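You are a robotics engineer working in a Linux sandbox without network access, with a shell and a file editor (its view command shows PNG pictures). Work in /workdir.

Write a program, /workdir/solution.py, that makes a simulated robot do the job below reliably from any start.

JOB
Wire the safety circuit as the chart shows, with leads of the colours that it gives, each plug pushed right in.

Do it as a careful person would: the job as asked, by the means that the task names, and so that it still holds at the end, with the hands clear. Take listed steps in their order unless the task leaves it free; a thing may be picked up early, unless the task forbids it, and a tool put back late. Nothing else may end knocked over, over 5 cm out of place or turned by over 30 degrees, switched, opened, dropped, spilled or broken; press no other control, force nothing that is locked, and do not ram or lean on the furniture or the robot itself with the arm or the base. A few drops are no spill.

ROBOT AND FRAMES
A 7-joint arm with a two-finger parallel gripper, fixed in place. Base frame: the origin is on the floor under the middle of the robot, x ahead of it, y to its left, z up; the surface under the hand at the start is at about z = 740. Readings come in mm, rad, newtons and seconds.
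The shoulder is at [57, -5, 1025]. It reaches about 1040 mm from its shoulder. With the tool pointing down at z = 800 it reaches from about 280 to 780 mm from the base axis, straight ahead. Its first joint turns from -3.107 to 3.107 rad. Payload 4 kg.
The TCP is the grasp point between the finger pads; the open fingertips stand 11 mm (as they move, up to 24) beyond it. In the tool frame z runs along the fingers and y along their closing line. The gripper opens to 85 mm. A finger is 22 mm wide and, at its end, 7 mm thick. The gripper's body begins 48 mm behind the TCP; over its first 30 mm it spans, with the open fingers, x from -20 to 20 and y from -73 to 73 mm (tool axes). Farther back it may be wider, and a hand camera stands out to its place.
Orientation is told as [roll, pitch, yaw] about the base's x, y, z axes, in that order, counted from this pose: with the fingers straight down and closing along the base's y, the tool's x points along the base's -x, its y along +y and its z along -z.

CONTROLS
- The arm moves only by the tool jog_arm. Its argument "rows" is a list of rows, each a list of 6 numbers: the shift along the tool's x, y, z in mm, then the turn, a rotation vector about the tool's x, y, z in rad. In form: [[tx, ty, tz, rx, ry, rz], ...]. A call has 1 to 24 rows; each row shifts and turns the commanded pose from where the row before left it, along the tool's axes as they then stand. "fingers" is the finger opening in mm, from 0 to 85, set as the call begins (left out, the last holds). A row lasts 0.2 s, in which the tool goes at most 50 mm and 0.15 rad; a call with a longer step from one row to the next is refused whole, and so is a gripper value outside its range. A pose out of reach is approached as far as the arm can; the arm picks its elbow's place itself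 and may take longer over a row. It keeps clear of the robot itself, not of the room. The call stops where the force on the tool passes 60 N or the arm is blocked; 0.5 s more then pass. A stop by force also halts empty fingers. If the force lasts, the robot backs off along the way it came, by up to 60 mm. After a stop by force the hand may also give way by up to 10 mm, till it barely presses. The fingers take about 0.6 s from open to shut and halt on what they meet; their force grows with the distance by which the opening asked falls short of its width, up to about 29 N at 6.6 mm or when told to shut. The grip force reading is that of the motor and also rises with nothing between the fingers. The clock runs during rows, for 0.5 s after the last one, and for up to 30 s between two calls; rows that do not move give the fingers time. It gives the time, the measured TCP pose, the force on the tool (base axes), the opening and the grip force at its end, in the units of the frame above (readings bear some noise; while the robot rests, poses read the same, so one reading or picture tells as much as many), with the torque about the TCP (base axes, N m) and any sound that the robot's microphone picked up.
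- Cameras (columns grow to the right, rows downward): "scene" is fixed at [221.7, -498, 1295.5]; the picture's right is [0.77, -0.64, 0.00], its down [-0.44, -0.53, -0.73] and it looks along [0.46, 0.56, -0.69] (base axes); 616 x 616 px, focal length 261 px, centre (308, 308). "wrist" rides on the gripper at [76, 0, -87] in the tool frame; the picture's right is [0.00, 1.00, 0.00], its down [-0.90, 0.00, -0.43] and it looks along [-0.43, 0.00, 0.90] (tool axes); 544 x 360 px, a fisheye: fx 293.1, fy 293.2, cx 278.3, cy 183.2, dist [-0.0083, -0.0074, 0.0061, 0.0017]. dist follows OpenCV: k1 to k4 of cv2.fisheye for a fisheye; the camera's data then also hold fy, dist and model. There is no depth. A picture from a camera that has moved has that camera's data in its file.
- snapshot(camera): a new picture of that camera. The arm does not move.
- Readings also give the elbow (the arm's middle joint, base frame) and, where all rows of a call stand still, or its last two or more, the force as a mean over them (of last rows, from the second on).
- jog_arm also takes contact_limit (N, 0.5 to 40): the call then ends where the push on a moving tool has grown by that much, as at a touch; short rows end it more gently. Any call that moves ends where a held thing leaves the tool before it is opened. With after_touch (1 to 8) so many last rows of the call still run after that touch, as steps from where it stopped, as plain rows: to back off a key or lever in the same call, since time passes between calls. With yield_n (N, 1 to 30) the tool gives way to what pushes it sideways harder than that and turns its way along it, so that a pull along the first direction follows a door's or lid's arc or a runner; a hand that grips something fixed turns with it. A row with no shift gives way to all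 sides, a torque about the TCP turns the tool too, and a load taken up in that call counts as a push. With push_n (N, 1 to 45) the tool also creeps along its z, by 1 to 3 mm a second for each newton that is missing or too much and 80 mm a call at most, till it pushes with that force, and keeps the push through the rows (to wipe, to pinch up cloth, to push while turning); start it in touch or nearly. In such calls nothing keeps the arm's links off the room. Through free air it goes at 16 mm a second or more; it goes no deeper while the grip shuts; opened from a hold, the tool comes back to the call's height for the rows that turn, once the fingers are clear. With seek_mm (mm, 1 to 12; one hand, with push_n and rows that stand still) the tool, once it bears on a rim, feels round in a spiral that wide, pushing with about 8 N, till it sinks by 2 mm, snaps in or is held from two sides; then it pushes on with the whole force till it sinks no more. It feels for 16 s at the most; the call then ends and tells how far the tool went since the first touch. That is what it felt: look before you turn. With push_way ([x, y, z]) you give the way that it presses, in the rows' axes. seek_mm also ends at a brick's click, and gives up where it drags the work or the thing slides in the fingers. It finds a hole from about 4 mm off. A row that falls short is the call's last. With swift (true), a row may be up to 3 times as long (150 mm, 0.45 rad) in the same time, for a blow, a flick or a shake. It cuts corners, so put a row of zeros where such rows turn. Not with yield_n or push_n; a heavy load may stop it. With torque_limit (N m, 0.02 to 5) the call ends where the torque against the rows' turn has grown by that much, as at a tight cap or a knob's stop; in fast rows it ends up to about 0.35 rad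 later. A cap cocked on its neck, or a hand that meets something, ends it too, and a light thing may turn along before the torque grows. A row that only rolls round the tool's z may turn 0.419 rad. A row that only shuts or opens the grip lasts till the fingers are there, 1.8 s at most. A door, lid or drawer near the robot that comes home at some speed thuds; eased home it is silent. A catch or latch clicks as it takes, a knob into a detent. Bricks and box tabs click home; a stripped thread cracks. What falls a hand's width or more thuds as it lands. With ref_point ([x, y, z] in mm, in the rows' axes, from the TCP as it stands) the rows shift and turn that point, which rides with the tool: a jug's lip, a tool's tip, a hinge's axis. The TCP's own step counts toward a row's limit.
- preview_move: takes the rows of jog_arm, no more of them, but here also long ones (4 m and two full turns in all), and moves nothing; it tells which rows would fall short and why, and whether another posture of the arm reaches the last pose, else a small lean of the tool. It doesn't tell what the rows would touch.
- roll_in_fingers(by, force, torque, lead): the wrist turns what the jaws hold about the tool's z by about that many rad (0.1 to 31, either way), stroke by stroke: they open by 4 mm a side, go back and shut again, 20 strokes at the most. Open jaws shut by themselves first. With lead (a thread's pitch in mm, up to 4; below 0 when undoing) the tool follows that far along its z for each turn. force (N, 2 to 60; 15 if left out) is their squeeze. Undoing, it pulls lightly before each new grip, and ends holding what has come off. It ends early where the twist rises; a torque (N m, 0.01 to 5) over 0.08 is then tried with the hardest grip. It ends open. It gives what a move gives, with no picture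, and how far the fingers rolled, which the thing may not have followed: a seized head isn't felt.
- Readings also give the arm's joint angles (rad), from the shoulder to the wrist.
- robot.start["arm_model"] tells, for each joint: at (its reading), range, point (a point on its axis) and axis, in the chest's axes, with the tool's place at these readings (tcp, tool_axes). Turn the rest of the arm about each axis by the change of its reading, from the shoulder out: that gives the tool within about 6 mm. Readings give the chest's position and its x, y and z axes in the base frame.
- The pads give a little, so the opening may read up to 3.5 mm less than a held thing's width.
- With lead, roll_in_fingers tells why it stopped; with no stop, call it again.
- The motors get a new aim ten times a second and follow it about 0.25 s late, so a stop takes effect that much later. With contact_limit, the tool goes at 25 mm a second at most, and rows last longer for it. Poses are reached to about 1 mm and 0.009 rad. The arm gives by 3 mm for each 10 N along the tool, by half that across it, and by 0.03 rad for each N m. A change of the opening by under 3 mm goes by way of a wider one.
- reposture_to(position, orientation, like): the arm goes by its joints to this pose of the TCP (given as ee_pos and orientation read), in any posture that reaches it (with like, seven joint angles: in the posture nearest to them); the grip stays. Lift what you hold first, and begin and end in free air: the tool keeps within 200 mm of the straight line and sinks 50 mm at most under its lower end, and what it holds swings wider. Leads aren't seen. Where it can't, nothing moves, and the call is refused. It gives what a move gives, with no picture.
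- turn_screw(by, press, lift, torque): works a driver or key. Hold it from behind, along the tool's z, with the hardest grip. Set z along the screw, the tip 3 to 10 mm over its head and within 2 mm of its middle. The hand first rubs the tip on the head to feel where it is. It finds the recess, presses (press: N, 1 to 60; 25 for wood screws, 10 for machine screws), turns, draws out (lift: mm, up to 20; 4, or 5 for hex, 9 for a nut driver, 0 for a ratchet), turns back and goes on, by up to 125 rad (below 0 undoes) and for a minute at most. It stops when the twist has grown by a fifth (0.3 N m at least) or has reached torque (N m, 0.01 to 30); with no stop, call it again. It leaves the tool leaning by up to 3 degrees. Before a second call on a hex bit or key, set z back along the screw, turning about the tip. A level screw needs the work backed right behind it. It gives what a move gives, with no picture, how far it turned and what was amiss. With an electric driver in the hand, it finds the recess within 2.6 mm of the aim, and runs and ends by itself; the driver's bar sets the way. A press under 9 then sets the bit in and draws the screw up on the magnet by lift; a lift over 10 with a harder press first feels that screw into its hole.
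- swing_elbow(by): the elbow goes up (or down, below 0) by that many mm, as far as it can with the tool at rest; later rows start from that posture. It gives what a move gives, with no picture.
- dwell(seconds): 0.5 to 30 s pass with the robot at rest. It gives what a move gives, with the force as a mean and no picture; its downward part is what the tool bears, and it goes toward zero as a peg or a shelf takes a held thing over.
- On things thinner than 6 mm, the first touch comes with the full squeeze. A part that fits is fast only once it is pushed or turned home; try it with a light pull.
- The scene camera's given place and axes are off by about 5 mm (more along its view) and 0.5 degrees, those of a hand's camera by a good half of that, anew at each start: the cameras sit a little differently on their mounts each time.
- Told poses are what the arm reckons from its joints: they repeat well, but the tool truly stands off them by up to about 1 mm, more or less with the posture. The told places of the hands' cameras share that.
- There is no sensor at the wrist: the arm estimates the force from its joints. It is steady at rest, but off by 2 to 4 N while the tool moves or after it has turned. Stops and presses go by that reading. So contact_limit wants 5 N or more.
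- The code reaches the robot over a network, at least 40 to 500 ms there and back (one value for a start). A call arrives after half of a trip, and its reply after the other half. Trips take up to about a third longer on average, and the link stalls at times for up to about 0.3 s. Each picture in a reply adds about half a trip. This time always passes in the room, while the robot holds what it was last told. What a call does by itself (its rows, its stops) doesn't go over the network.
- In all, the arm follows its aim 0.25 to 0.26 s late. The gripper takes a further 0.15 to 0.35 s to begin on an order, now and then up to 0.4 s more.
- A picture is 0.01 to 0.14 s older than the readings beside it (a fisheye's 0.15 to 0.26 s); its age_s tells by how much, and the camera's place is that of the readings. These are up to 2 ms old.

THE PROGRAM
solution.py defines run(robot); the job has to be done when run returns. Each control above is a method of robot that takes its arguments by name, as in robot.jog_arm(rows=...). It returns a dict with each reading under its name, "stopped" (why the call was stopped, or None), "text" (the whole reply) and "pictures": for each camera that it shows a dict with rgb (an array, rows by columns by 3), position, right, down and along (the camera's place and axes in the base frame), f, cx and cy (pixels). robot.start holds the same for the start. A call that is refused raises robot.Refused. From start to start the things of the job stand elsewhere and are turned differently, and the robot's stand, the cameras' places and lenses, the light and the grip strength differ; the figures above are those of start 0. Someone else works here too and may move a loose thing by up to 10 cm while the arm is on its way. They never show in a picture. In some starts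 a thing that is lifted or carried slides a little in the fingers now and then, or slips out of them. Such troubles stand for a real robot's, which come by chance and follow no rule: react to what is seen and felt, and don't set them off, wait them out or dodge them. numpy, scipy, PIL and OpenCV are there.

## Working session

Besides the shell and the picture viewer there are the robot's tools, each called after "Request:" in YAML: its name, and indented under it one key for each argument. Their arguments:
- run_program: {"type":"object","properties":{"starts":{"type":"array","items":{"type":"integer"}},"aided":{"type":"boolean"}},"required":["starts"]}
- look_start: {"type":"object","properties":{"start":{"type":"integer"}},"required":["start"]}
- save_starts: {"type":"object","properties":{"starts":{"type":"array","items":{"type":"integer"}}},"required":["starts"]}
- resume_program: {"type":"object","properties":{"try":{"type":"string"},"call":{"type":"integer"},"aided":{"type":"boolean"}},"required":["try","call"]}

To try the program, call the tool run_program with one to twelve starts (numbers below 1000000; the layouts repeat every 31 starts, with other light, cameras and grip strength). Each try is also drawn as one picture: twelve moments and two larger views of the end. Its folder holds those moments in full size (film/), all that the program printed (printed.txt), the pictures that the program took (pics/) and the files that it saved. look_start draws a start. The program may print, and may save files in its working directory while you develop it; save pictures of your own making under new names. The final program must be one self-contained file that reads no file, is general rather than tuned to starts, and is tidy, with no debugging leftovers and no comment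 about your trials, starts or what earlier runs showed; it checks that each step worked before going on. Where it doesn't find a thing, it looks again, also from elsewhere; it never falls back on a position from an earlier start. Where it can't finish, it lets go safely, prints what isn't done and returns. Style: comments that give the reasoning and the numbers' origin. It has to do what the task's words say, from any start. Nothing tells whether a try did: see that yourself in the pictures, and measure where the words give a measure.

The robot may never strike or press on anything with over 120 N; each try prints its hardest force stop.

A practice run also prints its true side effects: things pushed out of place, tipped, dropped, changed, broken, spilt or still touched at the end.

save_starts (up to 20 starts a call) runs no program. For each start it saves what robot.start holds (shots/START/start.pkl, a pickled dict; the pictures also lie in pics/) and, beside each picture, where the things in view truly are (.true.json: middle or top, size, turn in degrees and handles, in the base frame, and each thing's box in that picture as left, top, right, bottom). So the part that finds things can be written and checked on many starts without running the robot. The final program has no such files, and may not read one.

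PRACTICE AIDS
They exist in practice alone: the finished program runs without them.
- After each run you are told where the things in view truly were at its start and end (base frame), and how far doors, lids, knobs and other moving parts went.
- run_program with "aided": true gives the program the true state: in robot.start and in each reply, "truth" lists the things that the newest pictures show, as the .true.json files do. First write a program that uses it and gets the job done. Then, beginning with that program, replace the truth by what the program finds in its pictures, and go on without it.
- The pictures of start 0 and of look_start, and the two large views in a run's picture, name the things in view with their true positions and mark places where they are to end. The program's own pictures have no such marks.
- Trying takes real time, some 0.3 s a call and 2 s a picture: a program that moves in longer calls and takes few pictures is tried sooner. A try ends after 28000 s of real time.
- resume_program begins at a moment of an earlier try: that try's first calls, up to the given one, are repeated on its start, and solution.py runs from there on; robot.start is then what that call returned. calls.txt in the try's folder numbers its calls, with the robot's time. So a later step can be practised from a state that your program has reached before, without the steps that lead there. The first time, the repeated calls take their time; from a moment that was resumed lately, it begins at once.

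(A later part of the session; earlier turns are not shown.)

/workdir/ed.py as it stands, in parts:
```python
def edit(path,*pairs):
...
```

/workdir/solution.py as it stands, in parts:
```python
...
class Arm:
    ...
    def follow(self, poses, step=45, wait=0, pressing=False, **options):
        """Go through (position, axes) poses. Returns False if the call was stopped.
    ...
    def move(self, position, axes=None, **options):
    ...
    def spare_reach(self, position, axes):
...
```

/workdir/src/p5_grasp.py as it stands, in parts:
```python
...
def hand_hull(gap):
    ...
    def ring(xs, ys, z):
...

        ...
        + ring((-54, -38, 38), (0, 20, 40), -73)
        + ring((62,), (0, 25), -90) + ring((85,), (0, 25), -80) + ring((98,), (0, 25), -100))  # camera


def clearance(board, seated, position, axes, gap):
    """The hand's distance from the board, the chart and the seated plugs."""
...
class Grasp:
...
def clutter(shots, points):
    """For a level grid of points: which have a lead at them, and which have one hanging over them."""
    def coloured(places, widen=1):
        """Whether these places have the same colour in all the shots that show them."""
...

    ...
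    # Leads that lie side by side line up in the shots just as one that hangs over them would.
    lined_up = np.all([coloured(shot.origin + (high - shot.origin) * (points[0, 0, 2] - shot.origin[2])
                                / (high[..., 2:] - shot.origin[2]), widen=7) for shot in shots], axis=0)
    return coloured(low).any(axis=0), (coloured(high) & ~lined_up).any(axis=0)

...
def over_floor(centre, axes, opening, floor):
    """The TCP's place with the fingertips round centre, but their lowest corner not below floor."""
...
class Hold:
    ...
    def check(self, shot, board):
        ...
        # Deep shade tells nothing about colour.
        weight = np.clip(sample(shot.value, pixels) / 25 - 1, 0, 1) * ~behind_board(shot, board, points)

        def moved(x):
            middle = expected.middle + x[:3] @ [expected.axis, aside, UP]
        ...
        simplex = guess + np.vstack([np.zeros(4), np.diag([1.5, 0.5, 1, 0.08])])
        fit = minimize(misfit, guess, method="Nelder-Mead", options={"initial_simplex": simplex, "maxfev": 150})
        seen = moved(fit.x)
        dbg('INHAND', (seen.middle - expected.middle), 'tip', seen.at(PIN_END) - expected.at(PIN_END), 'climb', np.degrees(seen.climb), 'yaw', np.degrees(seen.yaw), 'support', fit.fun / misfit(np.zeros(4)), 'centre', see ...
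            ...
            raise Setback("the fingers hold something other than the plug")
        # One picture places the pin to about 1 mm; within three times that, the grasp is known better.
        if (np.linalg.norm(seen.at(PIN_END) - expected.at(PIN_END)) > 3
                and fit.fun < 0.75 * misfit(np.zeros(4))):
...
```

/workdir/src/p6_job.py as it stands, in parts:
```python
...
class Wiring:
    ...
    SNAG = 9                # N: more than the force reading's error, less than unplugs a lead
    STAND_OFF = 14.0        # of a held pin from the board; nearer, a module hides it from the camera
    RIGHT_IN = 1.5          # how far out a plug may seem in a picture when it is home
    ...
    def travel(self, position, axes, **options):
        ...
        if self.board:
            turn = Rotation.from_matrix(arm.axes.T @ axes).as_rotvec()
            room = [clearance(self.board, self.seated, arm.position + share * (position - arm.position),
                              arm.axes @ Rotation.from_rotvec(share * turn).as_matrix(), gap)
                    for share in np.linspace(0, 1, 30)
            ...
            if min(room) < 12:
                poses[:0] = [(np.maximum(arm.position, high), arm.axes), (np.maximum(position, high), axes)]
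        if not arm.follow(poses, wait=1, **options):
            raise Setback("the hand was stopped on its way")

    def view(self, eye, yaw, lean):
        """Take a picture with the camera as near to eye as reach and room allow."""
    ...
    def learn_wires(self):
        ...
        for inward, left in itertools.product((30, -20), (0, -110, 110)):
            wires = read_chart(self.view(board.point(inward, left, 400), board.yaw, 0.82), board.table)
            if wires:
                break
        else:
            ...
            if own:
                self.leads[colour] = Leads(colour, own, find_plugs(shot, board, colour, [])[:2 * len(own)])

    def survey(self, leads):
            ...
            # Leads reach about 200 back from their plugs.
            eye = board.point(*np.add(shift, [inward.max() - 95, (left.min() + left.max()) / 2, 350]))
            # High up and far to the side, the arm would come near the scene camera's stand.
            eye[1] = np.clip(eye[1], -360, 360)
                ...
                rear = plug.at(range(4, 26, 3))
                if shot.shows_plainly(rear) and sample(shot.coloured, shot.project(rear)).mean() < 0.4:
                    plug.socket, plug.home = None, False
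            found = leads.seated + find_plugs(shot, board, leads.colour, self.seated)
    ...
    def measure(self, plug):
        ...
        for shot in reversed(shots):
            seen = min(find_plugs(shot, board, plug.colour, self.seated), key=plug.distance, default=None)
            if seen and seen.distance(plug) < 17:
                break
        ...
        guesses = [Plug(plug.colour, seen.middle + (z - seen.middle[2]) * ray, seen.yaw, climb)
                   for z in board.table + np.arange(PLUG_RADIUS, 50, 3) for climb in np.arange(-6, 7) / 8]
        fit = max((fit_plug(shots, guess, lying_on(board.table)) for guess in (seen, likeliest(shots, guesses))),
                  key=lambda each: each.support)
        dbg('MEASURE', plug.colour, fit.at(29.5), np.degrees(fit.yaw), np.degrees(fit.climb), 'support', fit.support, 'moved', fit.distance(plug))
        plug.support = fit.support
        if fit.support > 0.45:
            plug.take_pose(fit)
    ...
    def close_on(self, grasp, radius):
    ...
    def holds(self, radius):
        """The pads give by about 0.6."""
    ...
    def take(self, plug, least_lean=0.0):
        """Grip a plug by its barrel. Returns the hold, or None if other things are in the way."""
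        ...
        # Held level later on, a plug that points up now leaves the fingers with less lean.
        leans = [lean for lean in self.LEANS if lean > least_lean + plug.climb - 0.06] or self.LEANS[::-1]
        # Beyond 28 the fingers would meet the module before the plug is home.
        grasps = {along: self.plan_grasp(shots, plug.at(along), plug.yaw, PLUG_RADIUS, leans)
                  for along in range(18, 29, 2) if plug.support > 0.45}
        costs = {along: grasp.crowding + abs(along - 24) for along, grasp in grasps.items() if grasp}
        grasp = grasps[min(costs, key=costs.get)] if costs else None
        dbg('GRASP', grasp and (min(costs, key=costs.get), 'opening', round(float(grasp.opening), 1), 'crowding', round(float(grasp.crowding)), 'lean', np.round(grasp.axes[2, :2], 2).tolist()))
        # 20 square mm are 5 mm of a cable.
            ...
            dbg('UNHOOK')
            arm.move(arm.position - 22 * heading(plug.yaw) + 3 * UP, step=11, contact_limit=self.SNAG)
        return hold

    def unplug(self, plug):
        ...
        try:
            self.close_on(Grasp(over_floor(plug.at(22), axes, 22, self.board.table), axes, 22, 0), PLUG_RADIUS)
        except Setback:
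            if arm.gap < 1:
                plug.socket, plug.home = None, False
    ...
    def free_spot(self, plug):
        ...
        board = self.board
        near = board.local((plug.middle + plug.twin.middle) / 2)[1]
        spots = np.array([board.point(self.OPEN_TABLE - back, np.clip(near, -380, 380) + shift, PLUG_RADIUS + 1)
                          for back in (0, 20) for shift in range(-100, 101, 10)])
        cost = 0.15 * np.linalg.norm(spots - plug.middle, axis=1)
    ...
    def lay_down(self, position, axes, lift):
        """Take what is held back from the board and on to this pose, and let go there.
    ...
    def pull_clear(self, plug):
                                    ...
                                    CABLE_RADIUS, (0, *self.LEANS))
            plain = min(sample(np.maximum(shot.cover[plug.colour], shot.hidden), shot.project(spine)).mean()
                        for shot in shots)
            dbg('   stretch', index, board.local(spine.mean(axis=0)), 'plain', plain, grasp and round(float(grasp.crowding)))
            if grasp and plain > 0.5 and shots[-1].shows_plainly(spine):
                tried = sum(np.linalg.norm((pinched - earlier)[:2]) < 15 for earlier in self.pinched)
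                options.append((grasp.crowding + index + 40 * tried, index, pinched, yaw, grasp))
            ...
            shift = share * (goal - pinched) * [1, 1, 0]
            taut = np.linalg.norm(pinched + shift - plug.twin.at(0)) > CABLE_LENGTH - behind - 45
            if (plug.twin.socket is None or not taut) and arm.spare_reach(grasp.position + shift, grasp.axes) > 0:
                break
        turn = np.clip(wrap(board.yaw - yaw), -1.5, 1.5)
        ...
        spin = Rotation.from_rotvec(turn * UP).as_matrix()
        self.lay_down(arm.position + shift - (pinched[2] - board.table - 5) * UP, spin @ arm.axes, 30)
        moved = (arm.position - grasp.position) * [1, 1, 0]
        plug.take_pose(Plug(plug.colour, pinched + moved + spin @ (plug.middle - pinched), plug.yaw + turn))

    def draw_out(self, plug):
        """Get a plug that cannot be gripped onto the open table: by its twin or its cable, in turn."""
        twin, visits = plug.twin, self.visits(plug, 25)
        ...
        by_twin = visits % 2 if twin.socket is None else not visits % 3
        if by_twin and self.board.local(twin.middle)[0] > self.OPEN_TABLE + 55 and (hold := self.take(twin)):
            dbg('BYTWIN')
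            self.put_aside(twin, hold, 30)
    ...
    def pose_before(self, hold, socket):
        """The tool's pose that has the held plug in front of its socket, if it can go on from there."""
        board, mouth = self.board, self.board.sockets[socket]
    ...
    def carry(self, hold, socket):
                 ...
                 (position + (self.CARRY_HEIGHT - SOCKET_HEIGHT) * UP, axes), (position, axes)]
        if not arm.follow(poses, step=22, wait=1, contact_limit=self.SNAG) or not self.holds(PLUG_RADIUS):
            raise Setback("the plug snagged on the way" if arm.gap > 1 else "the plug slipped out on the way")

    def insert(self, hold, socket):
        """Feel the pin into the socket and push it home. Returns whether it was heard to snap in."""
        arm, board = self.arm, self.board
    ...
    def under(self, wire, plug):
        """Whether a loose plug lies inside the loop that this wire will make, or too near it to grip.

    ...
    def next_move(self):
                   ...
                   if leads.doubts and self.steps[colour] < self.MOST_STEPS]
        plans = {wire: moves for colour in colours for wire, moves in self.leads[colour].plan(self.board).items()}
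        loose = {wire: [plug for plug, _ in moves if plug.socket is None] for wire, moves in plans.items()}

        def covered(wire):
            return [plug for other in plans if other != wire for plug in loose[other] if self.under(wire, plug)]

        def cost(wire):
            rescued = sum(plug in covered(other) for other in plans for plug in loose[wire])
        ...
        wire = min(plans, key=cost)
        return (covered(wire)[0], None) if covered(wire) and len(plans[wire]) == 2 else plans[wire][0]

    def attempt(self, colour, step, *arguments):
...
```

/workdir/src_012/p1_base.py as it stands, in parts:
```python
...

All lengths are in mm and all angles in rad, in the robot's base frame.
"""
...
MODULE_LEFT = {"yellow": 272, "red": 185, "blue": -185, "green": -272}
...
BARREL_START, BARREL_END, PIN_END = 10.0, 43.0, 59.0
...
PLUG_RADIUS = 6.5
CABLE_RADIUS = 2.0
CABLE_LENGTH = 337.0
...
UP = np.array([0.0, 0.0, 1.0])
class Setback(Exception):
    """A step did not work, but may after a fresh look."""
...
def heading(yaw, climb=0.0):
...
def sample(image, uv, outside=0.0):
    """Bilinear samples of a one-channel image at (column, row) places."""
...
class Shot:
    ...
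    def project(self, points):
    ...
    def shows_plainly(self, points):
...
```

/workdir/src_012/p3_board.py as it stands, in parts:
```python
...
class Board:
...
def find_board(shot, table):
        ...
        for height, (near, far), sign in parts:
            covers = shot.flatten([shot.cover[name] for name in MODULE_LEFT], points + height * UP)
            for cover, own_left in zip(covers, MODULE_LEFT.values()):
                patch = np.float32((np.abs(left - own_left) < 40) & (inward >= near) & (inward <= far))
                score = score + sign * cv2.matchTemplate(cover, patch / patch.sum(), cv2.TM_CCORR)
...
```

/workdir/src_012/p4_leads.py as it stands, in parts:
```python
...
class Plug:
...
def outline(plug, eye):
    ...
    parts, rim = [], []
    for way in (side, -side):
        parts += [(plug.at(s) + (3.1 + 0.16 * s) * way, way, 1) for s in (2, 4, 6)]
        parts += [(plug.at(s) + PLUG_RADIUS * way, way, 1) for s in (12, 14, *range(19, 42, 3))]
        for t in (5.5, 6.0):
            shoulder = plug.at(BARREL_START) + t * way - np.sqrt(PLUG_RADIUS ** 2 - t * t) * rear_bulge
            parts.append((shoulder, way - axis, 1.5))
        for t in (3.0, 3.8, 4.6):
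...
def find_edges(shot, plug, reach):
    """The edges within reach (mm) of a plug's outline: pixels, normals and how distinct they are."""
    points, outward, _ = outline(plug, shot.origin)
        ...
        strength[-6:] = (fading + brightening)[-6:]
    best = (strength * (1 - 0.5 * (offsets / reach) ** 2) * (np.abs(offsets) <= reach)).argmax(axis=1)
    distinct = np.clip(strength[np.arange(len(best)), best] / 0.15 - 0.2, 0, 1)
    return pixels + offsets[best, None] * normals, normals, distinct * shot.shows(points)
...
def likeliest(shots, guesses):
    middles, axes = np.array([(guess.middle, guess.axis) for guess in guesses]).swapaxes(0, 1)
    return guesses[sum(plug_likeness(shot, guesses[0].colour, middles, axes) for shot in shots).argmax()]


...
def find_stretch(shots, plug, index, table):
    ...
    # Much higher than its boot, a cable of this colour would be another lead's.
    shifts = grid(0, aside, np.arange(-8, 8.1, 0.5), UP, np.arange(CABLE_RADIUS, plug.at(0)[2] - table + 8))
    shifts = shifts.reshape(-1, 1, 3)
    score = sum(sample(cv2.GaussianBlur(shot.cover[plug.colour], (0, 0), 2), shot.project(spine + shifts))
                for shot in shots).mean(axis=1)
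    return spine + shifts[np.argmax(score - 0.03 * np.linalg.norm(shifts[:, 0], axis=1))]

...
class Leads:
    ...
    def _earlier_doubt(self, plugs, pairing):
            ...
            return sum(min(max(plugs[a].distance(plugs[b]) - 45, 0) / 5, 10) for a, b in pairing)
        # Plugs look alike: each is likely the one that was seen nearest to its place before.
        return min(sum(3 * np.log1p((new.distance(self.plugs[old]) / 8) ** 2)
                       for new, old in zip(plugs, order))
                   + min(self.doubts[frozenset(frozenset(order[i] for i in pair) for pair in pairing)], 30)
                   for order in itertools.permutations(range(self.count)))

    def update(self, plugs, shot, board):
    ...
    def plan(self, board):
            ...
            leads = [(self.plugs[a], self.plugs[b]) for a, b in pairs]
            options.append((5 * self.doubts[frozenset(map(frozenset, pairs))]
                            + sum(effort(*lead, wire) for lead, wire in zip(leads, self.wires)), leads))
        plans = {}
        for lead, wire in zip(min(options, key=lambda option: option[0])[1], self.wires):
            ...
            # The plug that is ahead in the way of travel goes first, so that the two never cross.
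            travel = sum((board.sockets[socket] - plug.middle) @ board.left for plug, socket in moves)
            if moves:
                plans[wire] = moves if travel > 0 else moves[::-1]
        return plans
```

```bash
cd /workdir && python - <<'EOF'
from ed import edit
edit('p3_board.py',
'''            covers = shot.flatten([shot.cover[name] for name in MODULE_LEFT], points + height * UP)
''','''            covers = shot.flatten([shot.cover[name] for name in MODULE_LEFT], points + height * UP)
            band = (inward >= near) & (inward <= far)
''',
'''< 40) & (inward >= near) & (inward <= far))''','''< 40) & band)''')
edit('p4_leads.py',
'''            shoulder = plug.at(BARREL_START) + t * way - np.sqrt(PLUG_RADIUS ** 2 - t * t) * rear_bulge
            parts.append((shoulder, way - axis, 1.5))''','''            point = plug.at(BARREL_START) + t * way - np.sqrt(PLUG_RADIUS ** 2 - t * t) * rear_bulge
            parts.append((point, way - axis, 1.5))''',
'''    for way in (side, -side):
        parts +=''','''    for way in (side, -side):
        # The boot's and the barrel's flanks, then the barrel's rear and front rims.
        parts +=''',
'''outline: pixels, normals and how distinct they are."""''','''outline: pixels, normals and distinctness."""''',
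'''    best = (strength * (1 - 0.5 * (offsets / reach) ** 2) * (np.abs(offsets) <= reach)).argmax(axis=1)
''','''    nearness = (1 - 0.5 * (offsets / reach) ** 2) * (np.abs(offsets) <= reach)
    best = (strength * nearness).argmax(axis=1)
''',
'''    return guesses[sum(plug_likeness(shot, guesses[0].colour, middles, axes) for shot in shots).argmax()]
''','''    likeness = sum(plug_likeness(shot, guesses[0].colour, middles, axes) for shot in shots)
    return guesses[likeness.argmax()]
''',
'''    shifts = grid(0, aside, np.arange(-8, 8.1, 0.5), UP, np.arange(CABLE_RADIUS, plug.at(0)[2] - table + 8))
    shifts = shifts.reshape(-1, 1, 3)
    score = sum(sample(cv2.GaussianBlur(shot.cover[plug.colour], (0, 0), 2), shot.project(spine + shifts))
                for shot in shots).mean(axis=1)
''','''    heights = np.arange(CABLE_RADIUS, max(plug.at(0)[2] - table, 0) + 8)
    shifts = grid(0, aside, np.arange(-8, 8.1, 0.5), UP, heights).reshape(-1, 1, 3)
    score = sum(sample(cv2.GaussianBlur(shot.cover[plug.colour], (0, 0), 2),
                       shot.project(spine + shifts)) for shot in shots).mean(axis=1)
''',
'''        # Plugs look alike: each is likely the one that was seen nearest to its place before.
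        return min(sum(3 * np.log1p((new.distance(self.plugs[old]) / 8) ** 2)
                       for new, old in zip(plugs, order))
                   + min(self.doubts[frozenset(frozenset(order[i] for i in pair) for pair in pairing)], 30)
                   for order in itertools.permutations(range(self.count)))
''','''
        def doubt(order):
            """Plugs look alike: each is likely the one seen nearest to its place before."""
            moved = sum(3 * np.log1p((new.distance(self.plugs[old]) / 8) ** 2)
                        for new, old in zip(plugs, order))
            earlier = frozenset(frozenset(order[i] for i in pair) for pair in pairing)
            return moved + min(self.doubts[earlier], 30)

        return min(map(doubt, itertools.permutations(range(self.count))))
''',
'''            options.append((5 * self.doubts[frozenset(map(frozenset, pairs))]
                            + sum(effort(*lead, wire) for lead, wire in zip(leads, self.wires)), leads))
''','''            cost = sum(effort(*lead, wire) for lead, wire in zip(leads, self.wires))
            options.append((cost + 5 * self.doubts[frozenset(map(frozenset, pairs))], leads))
''',
'''            travel = sum((board.sockets[socket] - plug.middle) @ board.left for plug, socket in moves)
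''','''            travel = sum((board.sockets[socket] - plug.middle) @ board.left
                         for plug, socket in moves)
''')
edit('p5_grasp.py',
'''        + ring((62,), (0, 25), -90) + ring((85,), (0, 25), -80) + ring((98,), (0, 25), -100))  # camera
''','''        + ring((62,), (0, 25), -90) + ring((85,), (0, 25), -80)         # the camera
        + ring((98,), (0, 25), -100))
''',
'''which have a lead at them, and which have one hanging over them."""''','''which have a lead at them, and which have one over them."""''',
'''    lined_up = np.all([coloured(shot.origin + (high - shot.origin) * (points[0, 0, 2] - shot.origin[2])
                                / (high[..., 2:] - shot.origin[2]), widen=7) for shot in shots], axis=0)
''','''    behind = [eye + (high - eye) * (points[0, 0, 2] - eye[2]) / (high[..., 2:] - eye[2])
              for eye in (shot.origin for shot in shots)]
    lined_up = np.all([coloured(places, widen=7) for places in behind], axis=0)
''',
'''        weight = np.clip(sample(shot.value, pixels) / 25 - 1, 0, 1) * ~behind_board(shot, board, points)
''','''        weight = np.clip(sample(shot.value, pixels) / 25 - 1, 0, 1)
        weight[behind_board(shot, board, points)] = 0
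''',
'''method="Nelder-Mead", options=''','''method="Nelder-Mead",
                       options=''',
'''        # One picture places the pin to about 1 mm; within three times that, the grasp is known better.
''','''        # One picture places the pin to about 1 mm, so only thrice that counts as a slide.
''')
edit('p6_job.py',
'''# of a held pin from the board; nearer, a module hides it from the camera''','''# of a held pin from the board, where the camera still sees it''',
'''            turn = Rotation.from_matrix(arm.axes.T @ axes).as_rotvec()
            room = [clearance(self.board, self.seated, arm.position + share * (position - arm.position),
''','''            shift = position - arm.position
            turn = Rotation.from_matrix(arm.axes.T @ axes).as_rotvec()
            room = [clearance(self.board, self.seated, arm.position + share * shift,
''',
'''                poses[:0] = [(np.maximum(arm.position, high), arm.axes), (np.maximum(position, high), axes)]
''','''                poses[:0] = [(np.maximum(arm.position, high), arm.axes),
                             (np.maximum(position, high), axes)]
''',
'''            wires = read_chart(self.view(board.point(inward, left, 400), board.yaw, 0.82), board.table)
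            if wires:
''','''            shot = self.view(board.point(inward, left, 400), board.yaw, 0.82)
            if wires := read_chart(shot, board.table):
''',
'''                self.leads[colour] = Leads(colour, own, find_plugs(shot, board, colour, [])[:2 * len(own)])
''','''                glimpsed = find_plugs(shot, board, colour, [])
                self.leads[colour] = Leads(colour, own, glimpsed[:2 * len(own)])
''',
'''            eye = board.point(*np.add(shift, [inward.max() - 95, (left.min() + left.max()) / 2, 350]))
''','''            over = [inward.max() - 95, (left.min() + left.max()) / 2, 350]
            eye = board.point(*np.add(over, shift))
''',
'''                if shot.shows_plainly(rear) and sample(shot.coloured, shot.project(rear)).mean() < 0.4:
''','''                gone = sample(shot.coloured, shot.project(rear)).mean() < 0.4
                if gone and shot.shows_plainly(rear):
''',
'''            seen = min(find_plugs(shot, board, plug.colour, self.seated), key=plug.distance, default=None)
''','''            found = find_plugs(shot, board, plug.colour, self.seated)
            seen = min(found, key=plug.distance, default=None)
''',
'''                   for z in board.table + np.arange(PLUG_RADIUS, 50, 3) for climb in np.arange(-6, 7) / 8]
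        fit = max((fit_plug(shots, guess, lying_on(board.table)) for guess in (seen, likeliest(shots, guesses))),
                  key=lambda each: each.support)
''','''                   for z in board.table + np.arange(PLUG_RADIUS, 50, 3)
                   for climb in np.arange(-6, 7) / 8]
        fits = [fit_plug(shots, guess, lying_on(board.table))
                for guess in (seen, likeliest(shots, guesses))]
        fit = max(fits, key=lambda each: each.support)
''',
'''        leans = [lean for lean in self.LEANS if lean > least_lean + plug.climb - 0.06] or self.LEANS[::-1]
''','''        least_lean += plug.climb - 0.06
        leans = [lean for lean in self.LEANS if lean > least_lean] or self.LEANS[::-1]
''',
'''        costs = {along: grasp.crowding + abs(along - 24) for along, grasp in grasps.items() if grasp}
''','''        costs = {along: grasp.crowding + abs(along - 24)
                 for along, grasp in grasps.items() if grasp}
''',
'''            arm.move(arm.position - 22 * heading(plug.yaw) + 3 * UP, step=11, contact_limit=self.SNAG)
''','''            back = arm.position - 22 * heading(plug.yaw) + 3 * UP
            arm.move(back, step=11, contact_limit=self.SNAG)
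''',
'''        try:
            self.close_on(Grasp(over_floor(plug.at(22), axes, 22, self.board.table), axes, 22, 0), PLUG_RADIUS)
''','''        opening = 22    # leaves room to the next plugs, which are 34 away
        position = over_floor(plug.at(22), axes, opening, self.board.table)
        try:
            self.close_on(Grasp(position, axes, opening, 0), PLUG_RADIUS)
''',
'''        near = board.local((plug.middle + plug.twin.middle) / 2)[1]
        spots = np.array([board.point(self.OPEN_TABLE - back, np.clip(near, -380, 380) + shift, PLUG_RADIUS + 1)
''','''        near = np.clip(board.local((plug.middle + plug.twin.middle) / 2)[1], -380, 380)
        spots = np.array([board.point(self.OPEN_TABLE - back, near + shift, PLUG_RADIUS + 1)
''',
'''            plain = min(sample(np.maximum(shot.cover[plug.colour], shot.hidden), shot.project(spine)).mean()
                        for shot in shots)
''','''            plain = min(sample(np.maximum(shot.cover[plug.colour], shot.hidden),
                               shot.project(spine)).mean() for shot in shots)
''',
'''np.linalg.norm((pinched - earlier)[:2]) < 15 for earlier in self.pinched''','''np.linalg.norm((pinched - spot)[:2]) < 15 for spot in self.pinched''',
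'''            taut = np.linalg.norm(pinched + shift - plug.twin.at(0)) > CABLE_LENGTH - behind - 45
            if (plug.twin.socket is None or not taut) and arm.spare_reach(grasp.position + shift, grasp.axes) > 0:
''','''            slack = CABLE_LENGTH - behind - np.linalg.norm(pinched + shift - plug.twin.at(0))
            if ((plug.twin.socket is None or slack > 45)
                    and arm.spare_reach(grasp.position + shift, grasp.axes) > 0):
''',
'''        self.lay_down(arm.position + shift - (pinched[2] - board.table - 5) * UP, spin @ arm.axes, 30)
        moved = (arm.position - grasp.position) * [1, 1, 0]
        plug.take_pose(Plug(plug.colour, pinched + moved + spin @ (plug.middle - pinched), plug.yaw + turn))
''','''        shift[2] = board.table + 5 - pinched[2]
        self.lay_down(arm.position + shift, spin @ arm.axes, 30)
        laid = pinched + (arm.position - grasp.position) * [1, 1, 0]
        plug.take_pose(Plug(plug.colour, laid + spin @ (plug.middle - pinched), plug.yaw + turn))
''',
'''"""Get a plug that cannot be gripped onto the open table: by its twin or its cable, in turn."""''','''"""Get a plug that cannot be gripped into the open: by its twin or its cable, in turn."""''',
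'''        if by_twin and self.board.local(twin.middle)[0] > self.OPEN_TABLE + 55 and (hold := self.take(twin)):
''','''        way_back = self.board.local(twin.middle)[0] - self.OPEN_TABLE
        if by_twin and way_back > 55 and (hold := self.take(twin)):
''',
'''"""The tool's pose that has the held plug in front of its socket, if it can go on from there."""''','''"""The tool's pose with the held plug before its socket, if it can go on from there."""''',
'''        if not arm.follow(poses, step=22, wait=1, contact_limit=self.SNAG) or not self.holds(PLUG_RADIUS):
            raise Setback("the plug snagged on the way" if arm.gap > 1 else "the plug slipped out on the way")
''','''        arrived = arm.follow(poses, step=22, wait=1, contact_limit=self.SNAG)
        if not self.holds(PLUG_RADIUS):
            raise Setback("the plug slipped on the way")
        if not arrived:
            raise Setback("the plug snagged on the way")
''',
'''Returns whether it was heard to snap in."""''','''Returns whether a snap was heard."""''',
'''"""Whether a loose plug lies inside the loop that this wire will make, or too near it to grip.''','''"""Whether a loose plug lies inside the loop that this wire will make, or too near it.''',
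'''        plans = {wire: moves for colour in colours for wire, moves in self.leads[colour].plan(self.board).items()}
        loose = {wire: [plug for plug, _ in moves if plug.socket is None] for wire, moves in plans.items()}
''','''        plans = {wire: moves for colour in colours
                 for wire, moves in self.leads[colour].plan(self.board).items()}
        loose = {wire: [plug for plug, _ in moves if plug.socket is None]
                 for wire, moves in plans.items()}
''',
'''            return [plug for other in plans if other != wire for plug in loose[other] if self.under(wire, plug)]
''','''            return [plug for other in plans if other != wire
                    for plug in loose[other] if self.under(wire, plug)]
''',
'''        return (covered(wire)[0], None) if covered(wire) and len(plans[wire]) == 2 else plans[wire][0]
''','''        if covered(wire) and len(plans[wire]) == 2:
            return covered(wire)[0], None
        return plans[wire][0]
''')
edit('p1_base.py','''All lengths are in mm''','''The wrist camera finds the board and is calibrated on its sockets. Before each plug is handled,
the leads of its colour are looked at afresh and their cables traced, to tell which plugs belong
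together. The plug is gripped from above, checked in the fingers, felt into its socket, pushed
until it snaps, and then looked at. In the end all plugs are looked at once more.

All lengths are in mm''')
EOF
./mk.sh final; awk 'length>100' solution.py; grep -n -i -E "dbg|trial|\brun [0-9]|start [0-9]|earlier run|open\(|pickle|truth" solution.py; sed -n '/# ---- making room/,$p' solution.py
```

```text
1640 solution.py
    # ---- making room

    def free_spot(self, plug):
        """A place on the open table for a plug's middle, near its lead and clear of the others."""
        board = self.board
        near = np.clip(board.local((plug.middle + plug.twin.middle) / 2)[1], -380, 380)
        spots = np.array([board.point(self.OPEN_TABLE - back, near + shift, PLUG_RADIUS + 1)
                          for back in (0, 20) for shift in range(-100, 101, 10)])
        cost = 0.15 * np.linalg.norm(spots - plug.middle, axis=1)
        for other in self.loose:
            if other is not plug:
                cost += 2 * np.maximum(38 - cKDTree(other.at(range(-20, 90, 5))).query(spots)[0], 0)
            if other is not plug and other.cable is not None:
                cost += np.maximum(20 - cKDTree(other.cable[:32]).query(spots)[0], 0)
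        return spots[cost.argmin()]

    def lay_down(self, position, axes, lift):
        """Take what is held back from the board and on to this pose, and let go there.

        The way is low, so that the cable is pushed along and does not fold under.
        """
        arm, board = self.arm, self.board
        raised = arm.position + lift * UP
        back = raised - max(board.local(raised)[0] + 110, 0) * board.inward
        arm.follow([(raised, arm.axes), (back, arm.axes), (position + min(lift, 25) * UP, axes)],
                   step=22, contact_limit=self.SNAG)
        if arm.gap > 1:
            arm.move(np.r_[arm.position[:2], position[2]], step=10, contact_limit=self.SNAG)
        pose = arm.position, arm.axes
        self.let_go()
        return pose

    def put_aside(self, plug, hold, lift):
        spot = self.free_spot(plug)
        # A plug that sits too steeply in the fingers to be held level lands on one end.
        axes = hand_axes(self.board.yaw, np.clip(hold.lean, -0.2, 0.5))
        spot += abs(axes[2] @ hold.axis) * BARREL_MIDDLE * UP
        plug.take_pose(hold.plug_pose(*self.lay_down(spot - axes @ hold.middle, axes, lift)))

    def pull_clear(self, plug):
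        """Pinch a plug's cable where it lies free, and draw the plug out onto the open table."""
        arm, board = self.arm, self.board
        shots = self.views_of(plug.cable[14], bearing(plug.cable[6] - plug.cable[22]))
        options = []
        for index in range(5, 26, 2):
            spine = find_stretch(shots, plug, index, board.table)
            pinched, yaw = spine[1:-1].mean(axis=0), bearing(spine[-1] - spine[0])
            # The fingers pinch a cable as well either way round.
            grasp = self.plan_grasp(shots, pinched, yaw if can_face(pinched, yaw) else yaw + np.pi,
                                    CABLE_RADIUS, (0, *self.LEANS))
            plain = min(sample(np.maximum(shot.cover[plug.colour], shot.hidden),
                               shot.project(spine)).mean() for shot in shots)
            if grasp and plain > 0.5 and shots[-1].shows_plainly(spine):
                tried = sum(np.linalg.norm((pinched - spot)[:2]) < 15 for spot in self.pinched)
                options.append((grasp.crowding + index + 40 * tried, index, pinched, yaw, grasp))
        if not options:
            raise Setback("neither the plug nor its cable can be gripped")
        _, index, pinched, yaw, grasp = min(options)
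        self.pinched.append(pinched)
        behind = CABLE_STEP * index
        goal = self.free_spot(plug) - min(BARREL_MIDDLE + behind, 70) * board.inward
        # A seated twin tethers the cable, which needs some slack to bend.
        for share in np.linspace(1, 0.1, 10):
            shift = share * (goal - pinched) * [1, 1, 0]
            slack = CABLE_LENGTH - behind - np.linalg.norm(pinched + shift - plug.twin.at(0))
            if ((plug.twin.socket is None or slack > 45)
                    and arm.spare_reach(grasp.position + shift, grasp.axes) > 0):
                break
        turn = np.clip(wrap(board.yaw - yaw), -1.5, 1.5)
        self.close_on(grasp, CABLE_RADIUS)
        spin = Rotation.from_rotvec(turn * UP).as_matrix()
        shift[2] = board.table + 5 - pinched[2]
        self.lay_down(arm.position + shift, spin @ arm.axes, 30)
        laid = pinched + (arm.position - grasp.position) * [1, 1, 0]
        plug.take_pose(Plug(plug.colour, laid + spin @ (plug.middle - pinched), plug.yaw + turn))

    def draw_out(self, plug):
        """Get a plug that cannot be gripped into the open: by its twin or its cable, in turn."""
        twin, visits = plug.twin, self.visits(plug, 25)
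        # A seated twin is only taken out again once the cable has been tried twice.
        by_twin = visits % 2 if twin.socket is None else not visits % 3
        way_back = self.board.local(twin.middle)[0] - self.OPEN_TABLE
        if by_twin and way_back > 55 and (hold := self.take(twin)):
            self.put_aside(twin, hold, 30)
        else:
            self.pull_clear(plug)

    def move_away(self, plug):
        if hold := self.take(plug):
            self.put_aside(plug, hold, 12)
        else:
            self.draw_out(plug)

    # ---- plugging in

    def pose_before(self, hold, socket):
        """The tool's pose with the held plug before its socket, if it can go on from there."""
        board, mouth = self.board, self.board.sockets[socket]
        home = hold.tool_pose(mouth + (PIN_END - BARREL_END) * board.inward, board.yaw)
        if (hold.lean > 0.7 or self.arm.spare_reach(*home) < 0
                or clearance(board, self.seated, *home, self.arm.gap) < 1):
            raise Setback("the plug cannot be pushed home the way that it is held")
        return hold.tool_pose(mouth - self.STAND_OFF * board.inward, board.yaw)

    def carry(self, hold, socket):
        """Lift the held plug over the seated ones, and bring it down in front of its socket."""
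        arm, board = self.arm, self.board
        inward, _, height = board.local(hold.plug_pose(arm.position, arm.axes).middle)
        raised = arm.position + (self.CARRY_HEIGHT - height) * UP
        position, axes = self.pose_before(hold, socket)
        poses = [(raised, arm.axes), (raised - max(inward + 47, 0) * board.inward, arm.axes),
                 (position + (self.CARRY_HEIGHT - SOCKET_HEIGHT) * UP, axes), (position, axes)]
        arrived = arm.follow(poses, step=22, wait=1, contact_limit=self.SNAG)
        if not self.holds(PLUG_RADIUS):
            raise Setback("the plug slipped on the way")
        if not arrived:
            raise Setback("the plug snagged on the way")

    def insert(self, hold, socket):
        """Feel the pin into the socket and push it home. Returns whether a snap was heard."""
        arm, board = self.arm, self.board
        mouth = board.sockets[socket]

        def tip():
            return hold.plug_pose(arm.position, arm.axes).at(PIN_END)

        def depth():
            return (tip() - mouth) @ board.inward

        def press(point):
            arm.move(*hold.tool_pose(point, board.yaw), step=3, wait=2, pressing=True)

        arm.heard = ""
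        # The mouth's chamfer takes a pin that is 2 mm off. The height is the least sure.
        for left, up in ((0, 0), (0, 3), (0, -3), (3, 0), (-3, 0), (0, 6), (0, -6)):
            hold.check(arm.look(), board)
            position, axes = self.pose_before(hold, socket)
            offset = left * board.left + up * UP
            arm.settle(position + offset + (self.STAND_OFF - 5) * board.inward, axes)
            # On the face, these 8 mm only bend the arm, with about 15 N; in the hole they take 5 N.
            press(mouth + offset + 8 * board.inward)
            if not self.holds(PLUG_RADIUS):
                return False
            if depth() > 3 and -arm.force @ board.inward < 11:
                break
            arm.move(position + offset, axes, step=5, wait=1)
        else:
            raise Setback("the pin did not find the socket")
        aim = tip() - depth() * board.inward
        # The arm gives by 7 mm under the 15 N that it takes.
        for beyond in (7, 11, 15):
            press(aim + (PIN_END - BARREL_END + beyond) * board.inward)
            if "snap" in arm.heard or not self.holds(PLUG_RADIUS):
                break
        arm.move(arm.position, arm.axes, pressing=True)
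        if "snap" not in arm.heard and depth() < 11:
            raise Setback("the pin did not go in far enough to let go")
        return "snap" in arm.heard

    def plug_in(self, plug, socket):
        arm = self.arm
        hold = self.take(plug, self.least_lean(socket))
        if hold is None:
            self.draw_out(plug)
            return
        try:
            self.carry(hold, socket)
            snapped = self.insert(hold, socket)
        except Setback:
            plug.take_pose(hold.plug_pose(arm.position, arm.axes))
            if arm.gap > 1:
                self.back_off(hold)
                self.put_aside(plug, hold, max(self.board.table + 60 - plug.middle[2], 15))
            raise
        self.let_go()
        plug.take_pose(seated_plug(self.board, plug.colour, socket))
        # Without the snap, the picture alone has to tell.
        self.inspect([plug], self.RIGHT_IN if snapped else self.RIGHT_IN / 2)

    # ---- the order of work

    def under(self, wire, plug):
        """Whether a loose plug lies inside the loop that this wire will make, or too near it.

        The cable leaves the sockets straight, and then curves in to meet itself 200 from the board.
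        """
        inward, left, _ = self.board.local(plug.middle)
        ends = SOCKET_LEFT[list(wire)]
        half_width = np.ptp(ends) * np.interp(-inward, [70, 100, 130, 180], [0.48, 0.41, 0.31, 0.1])
        return inward > -205 and abs(left - ends.mean()) < half_width + 24

    def next_move(self):
        """The plug to handle next and its socket, or None for a socket if it is only in the way.

        Leads that are begun come first, then those whose loops will cover the fewest loose plugs.
        """
        colours = [colour for colour, leads in self.leads.items()
                   if leads.doubts and self.steps[colour] < self.MOST_STEPS]
        plans = {wire: moves for colour in colours
                 for wire, moves in self.leads[colour].plan(self.board).items()}
        loose = {wire: [plug for plug, _ in moves if plug.socket is None]
                 for wire, moves in plans.items()}

        def covered(wire):
            return [plug for other in plans if other != wire
                    for plug in loose[other] if self.under(wire, plug)]

        def cost(wire):
            rescued = sum(plug in covered(other) for other in plans for plug in loose[wire])
            return len(plans[wire]), len(covered(wire)) - 0.2 * rescued

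        if not plans:
            return None
        wire = min(plans, key=cost)
        if covered(wire) and len(plans[wire]) == 2:
            return covered(wire)[0], None
        return plans[wire][0]

    def attempt(self, colour, step, *arguments):
        """Do a step. After a setback, free the hand and return False."""
        try:
            if self.arm.twisted:
                self.travel(*self.REST)
                self.arm.untwist(*self.REST)
            step(*arguments)
            return True
        except Setback as setback:
            print(f"With a {colour} lead, {setback}.")
            self.steps[colour] += 1
            self.let_go()
            return False

    def wire_up(self):
        """Handle one plug after the other, each after a fresh look at the leads of its colour."""
        fresh = {colour for colour, leads in self.leads.items()
                 if not leads.done and self.attempt(colour, self.survey, leads)}
        while move := self.next_move():
            plug, socket = move
            if plug.colour in fresh:
                fresh.clear()
                self.steps[plug.colour] += 1
                if socket is None:
                    self.attempt(plug.colour, self.move_away, plug)
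                else:
                    self.attempt(plug.colour, self.plug_in, plug, socket)
            elif self.attempt(plug.colour, self.survey, self.leads[plug.colour]):
                fresh.add(plug.colour)
            else:
                self.steps[plug.colour] += 5
                if plug.twin.socket is not None:    # which may have dragged it out of sight
                    self.attempt(plug.colour, self.move_away, plug.twin)

    def work(self):
        self.locate_board()
        self.learn_wires()
        for _ in range(3):
            self.wire_up()
            # Later work may have tugged at a plug, so all are looked at again, two by two.
            for first in range(0, len(SOCKET_NAMES), 2):
                if pair := [plug for plug in self.seated if plug.socket in (first, first + 1)]:
                    self.attempt(pair[0].colour, self.inspect, pair, self.RIGHT_IN)
            if all(leads.done for leads in self.leads.values()):
                break

    def missing(self):
        """The wires that are not made, in words."""
        return [f"{colour} from {SOCKET_NAMES[a]} to {SOCKET_NAMES[b]}"
                for colour, leads in self.leads.items()
                for a, b in (leads.plan(self.board) if leads.doubts else leads.wires)]


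def run(robot):
    wiring = Wiring(robot)
    try:
        wiring.work()
    except (GiveUp, Setback, robot.Refused) as reason:
        print(f"Stopped: {reason}.")
    with contextlib.suppress(Setback, robot.Refused):
        if wiring.board:
            wiring.let_go()
        wiring.travel(*wiring.REST)
    if not wiring.leads:
        print("Not done: no wire is made.")
    elif wiring.missing():
        print("Not done:", "; ".join(wiring.missing()))
    else:
        print("All wires are made, and each plug was seen to be right in.")
```

```bash
cd /workdir && ls && wc -l solution.py && python -c "import solution"
```

```text
__pycache__
ba0.py
base.py
cal.pkl
cal7.pkl
cam.py
dev.py
ed.py
ends.py
inhand_009_011.pkl
inject.py
m1.py
m2.py
mk.sh
pics
runs
seated.pkl
seated_fit.npy
seq.py
shots
show.py
solution.py
src
src_008
src_009
src_010
src_011
src_012
st.py
start0
t1.py
t2.py
t3.py
t4.py
t5.py
t6.py
t7.py
t8.py
t9.py
v
x0.npy
1640 solution.py
```

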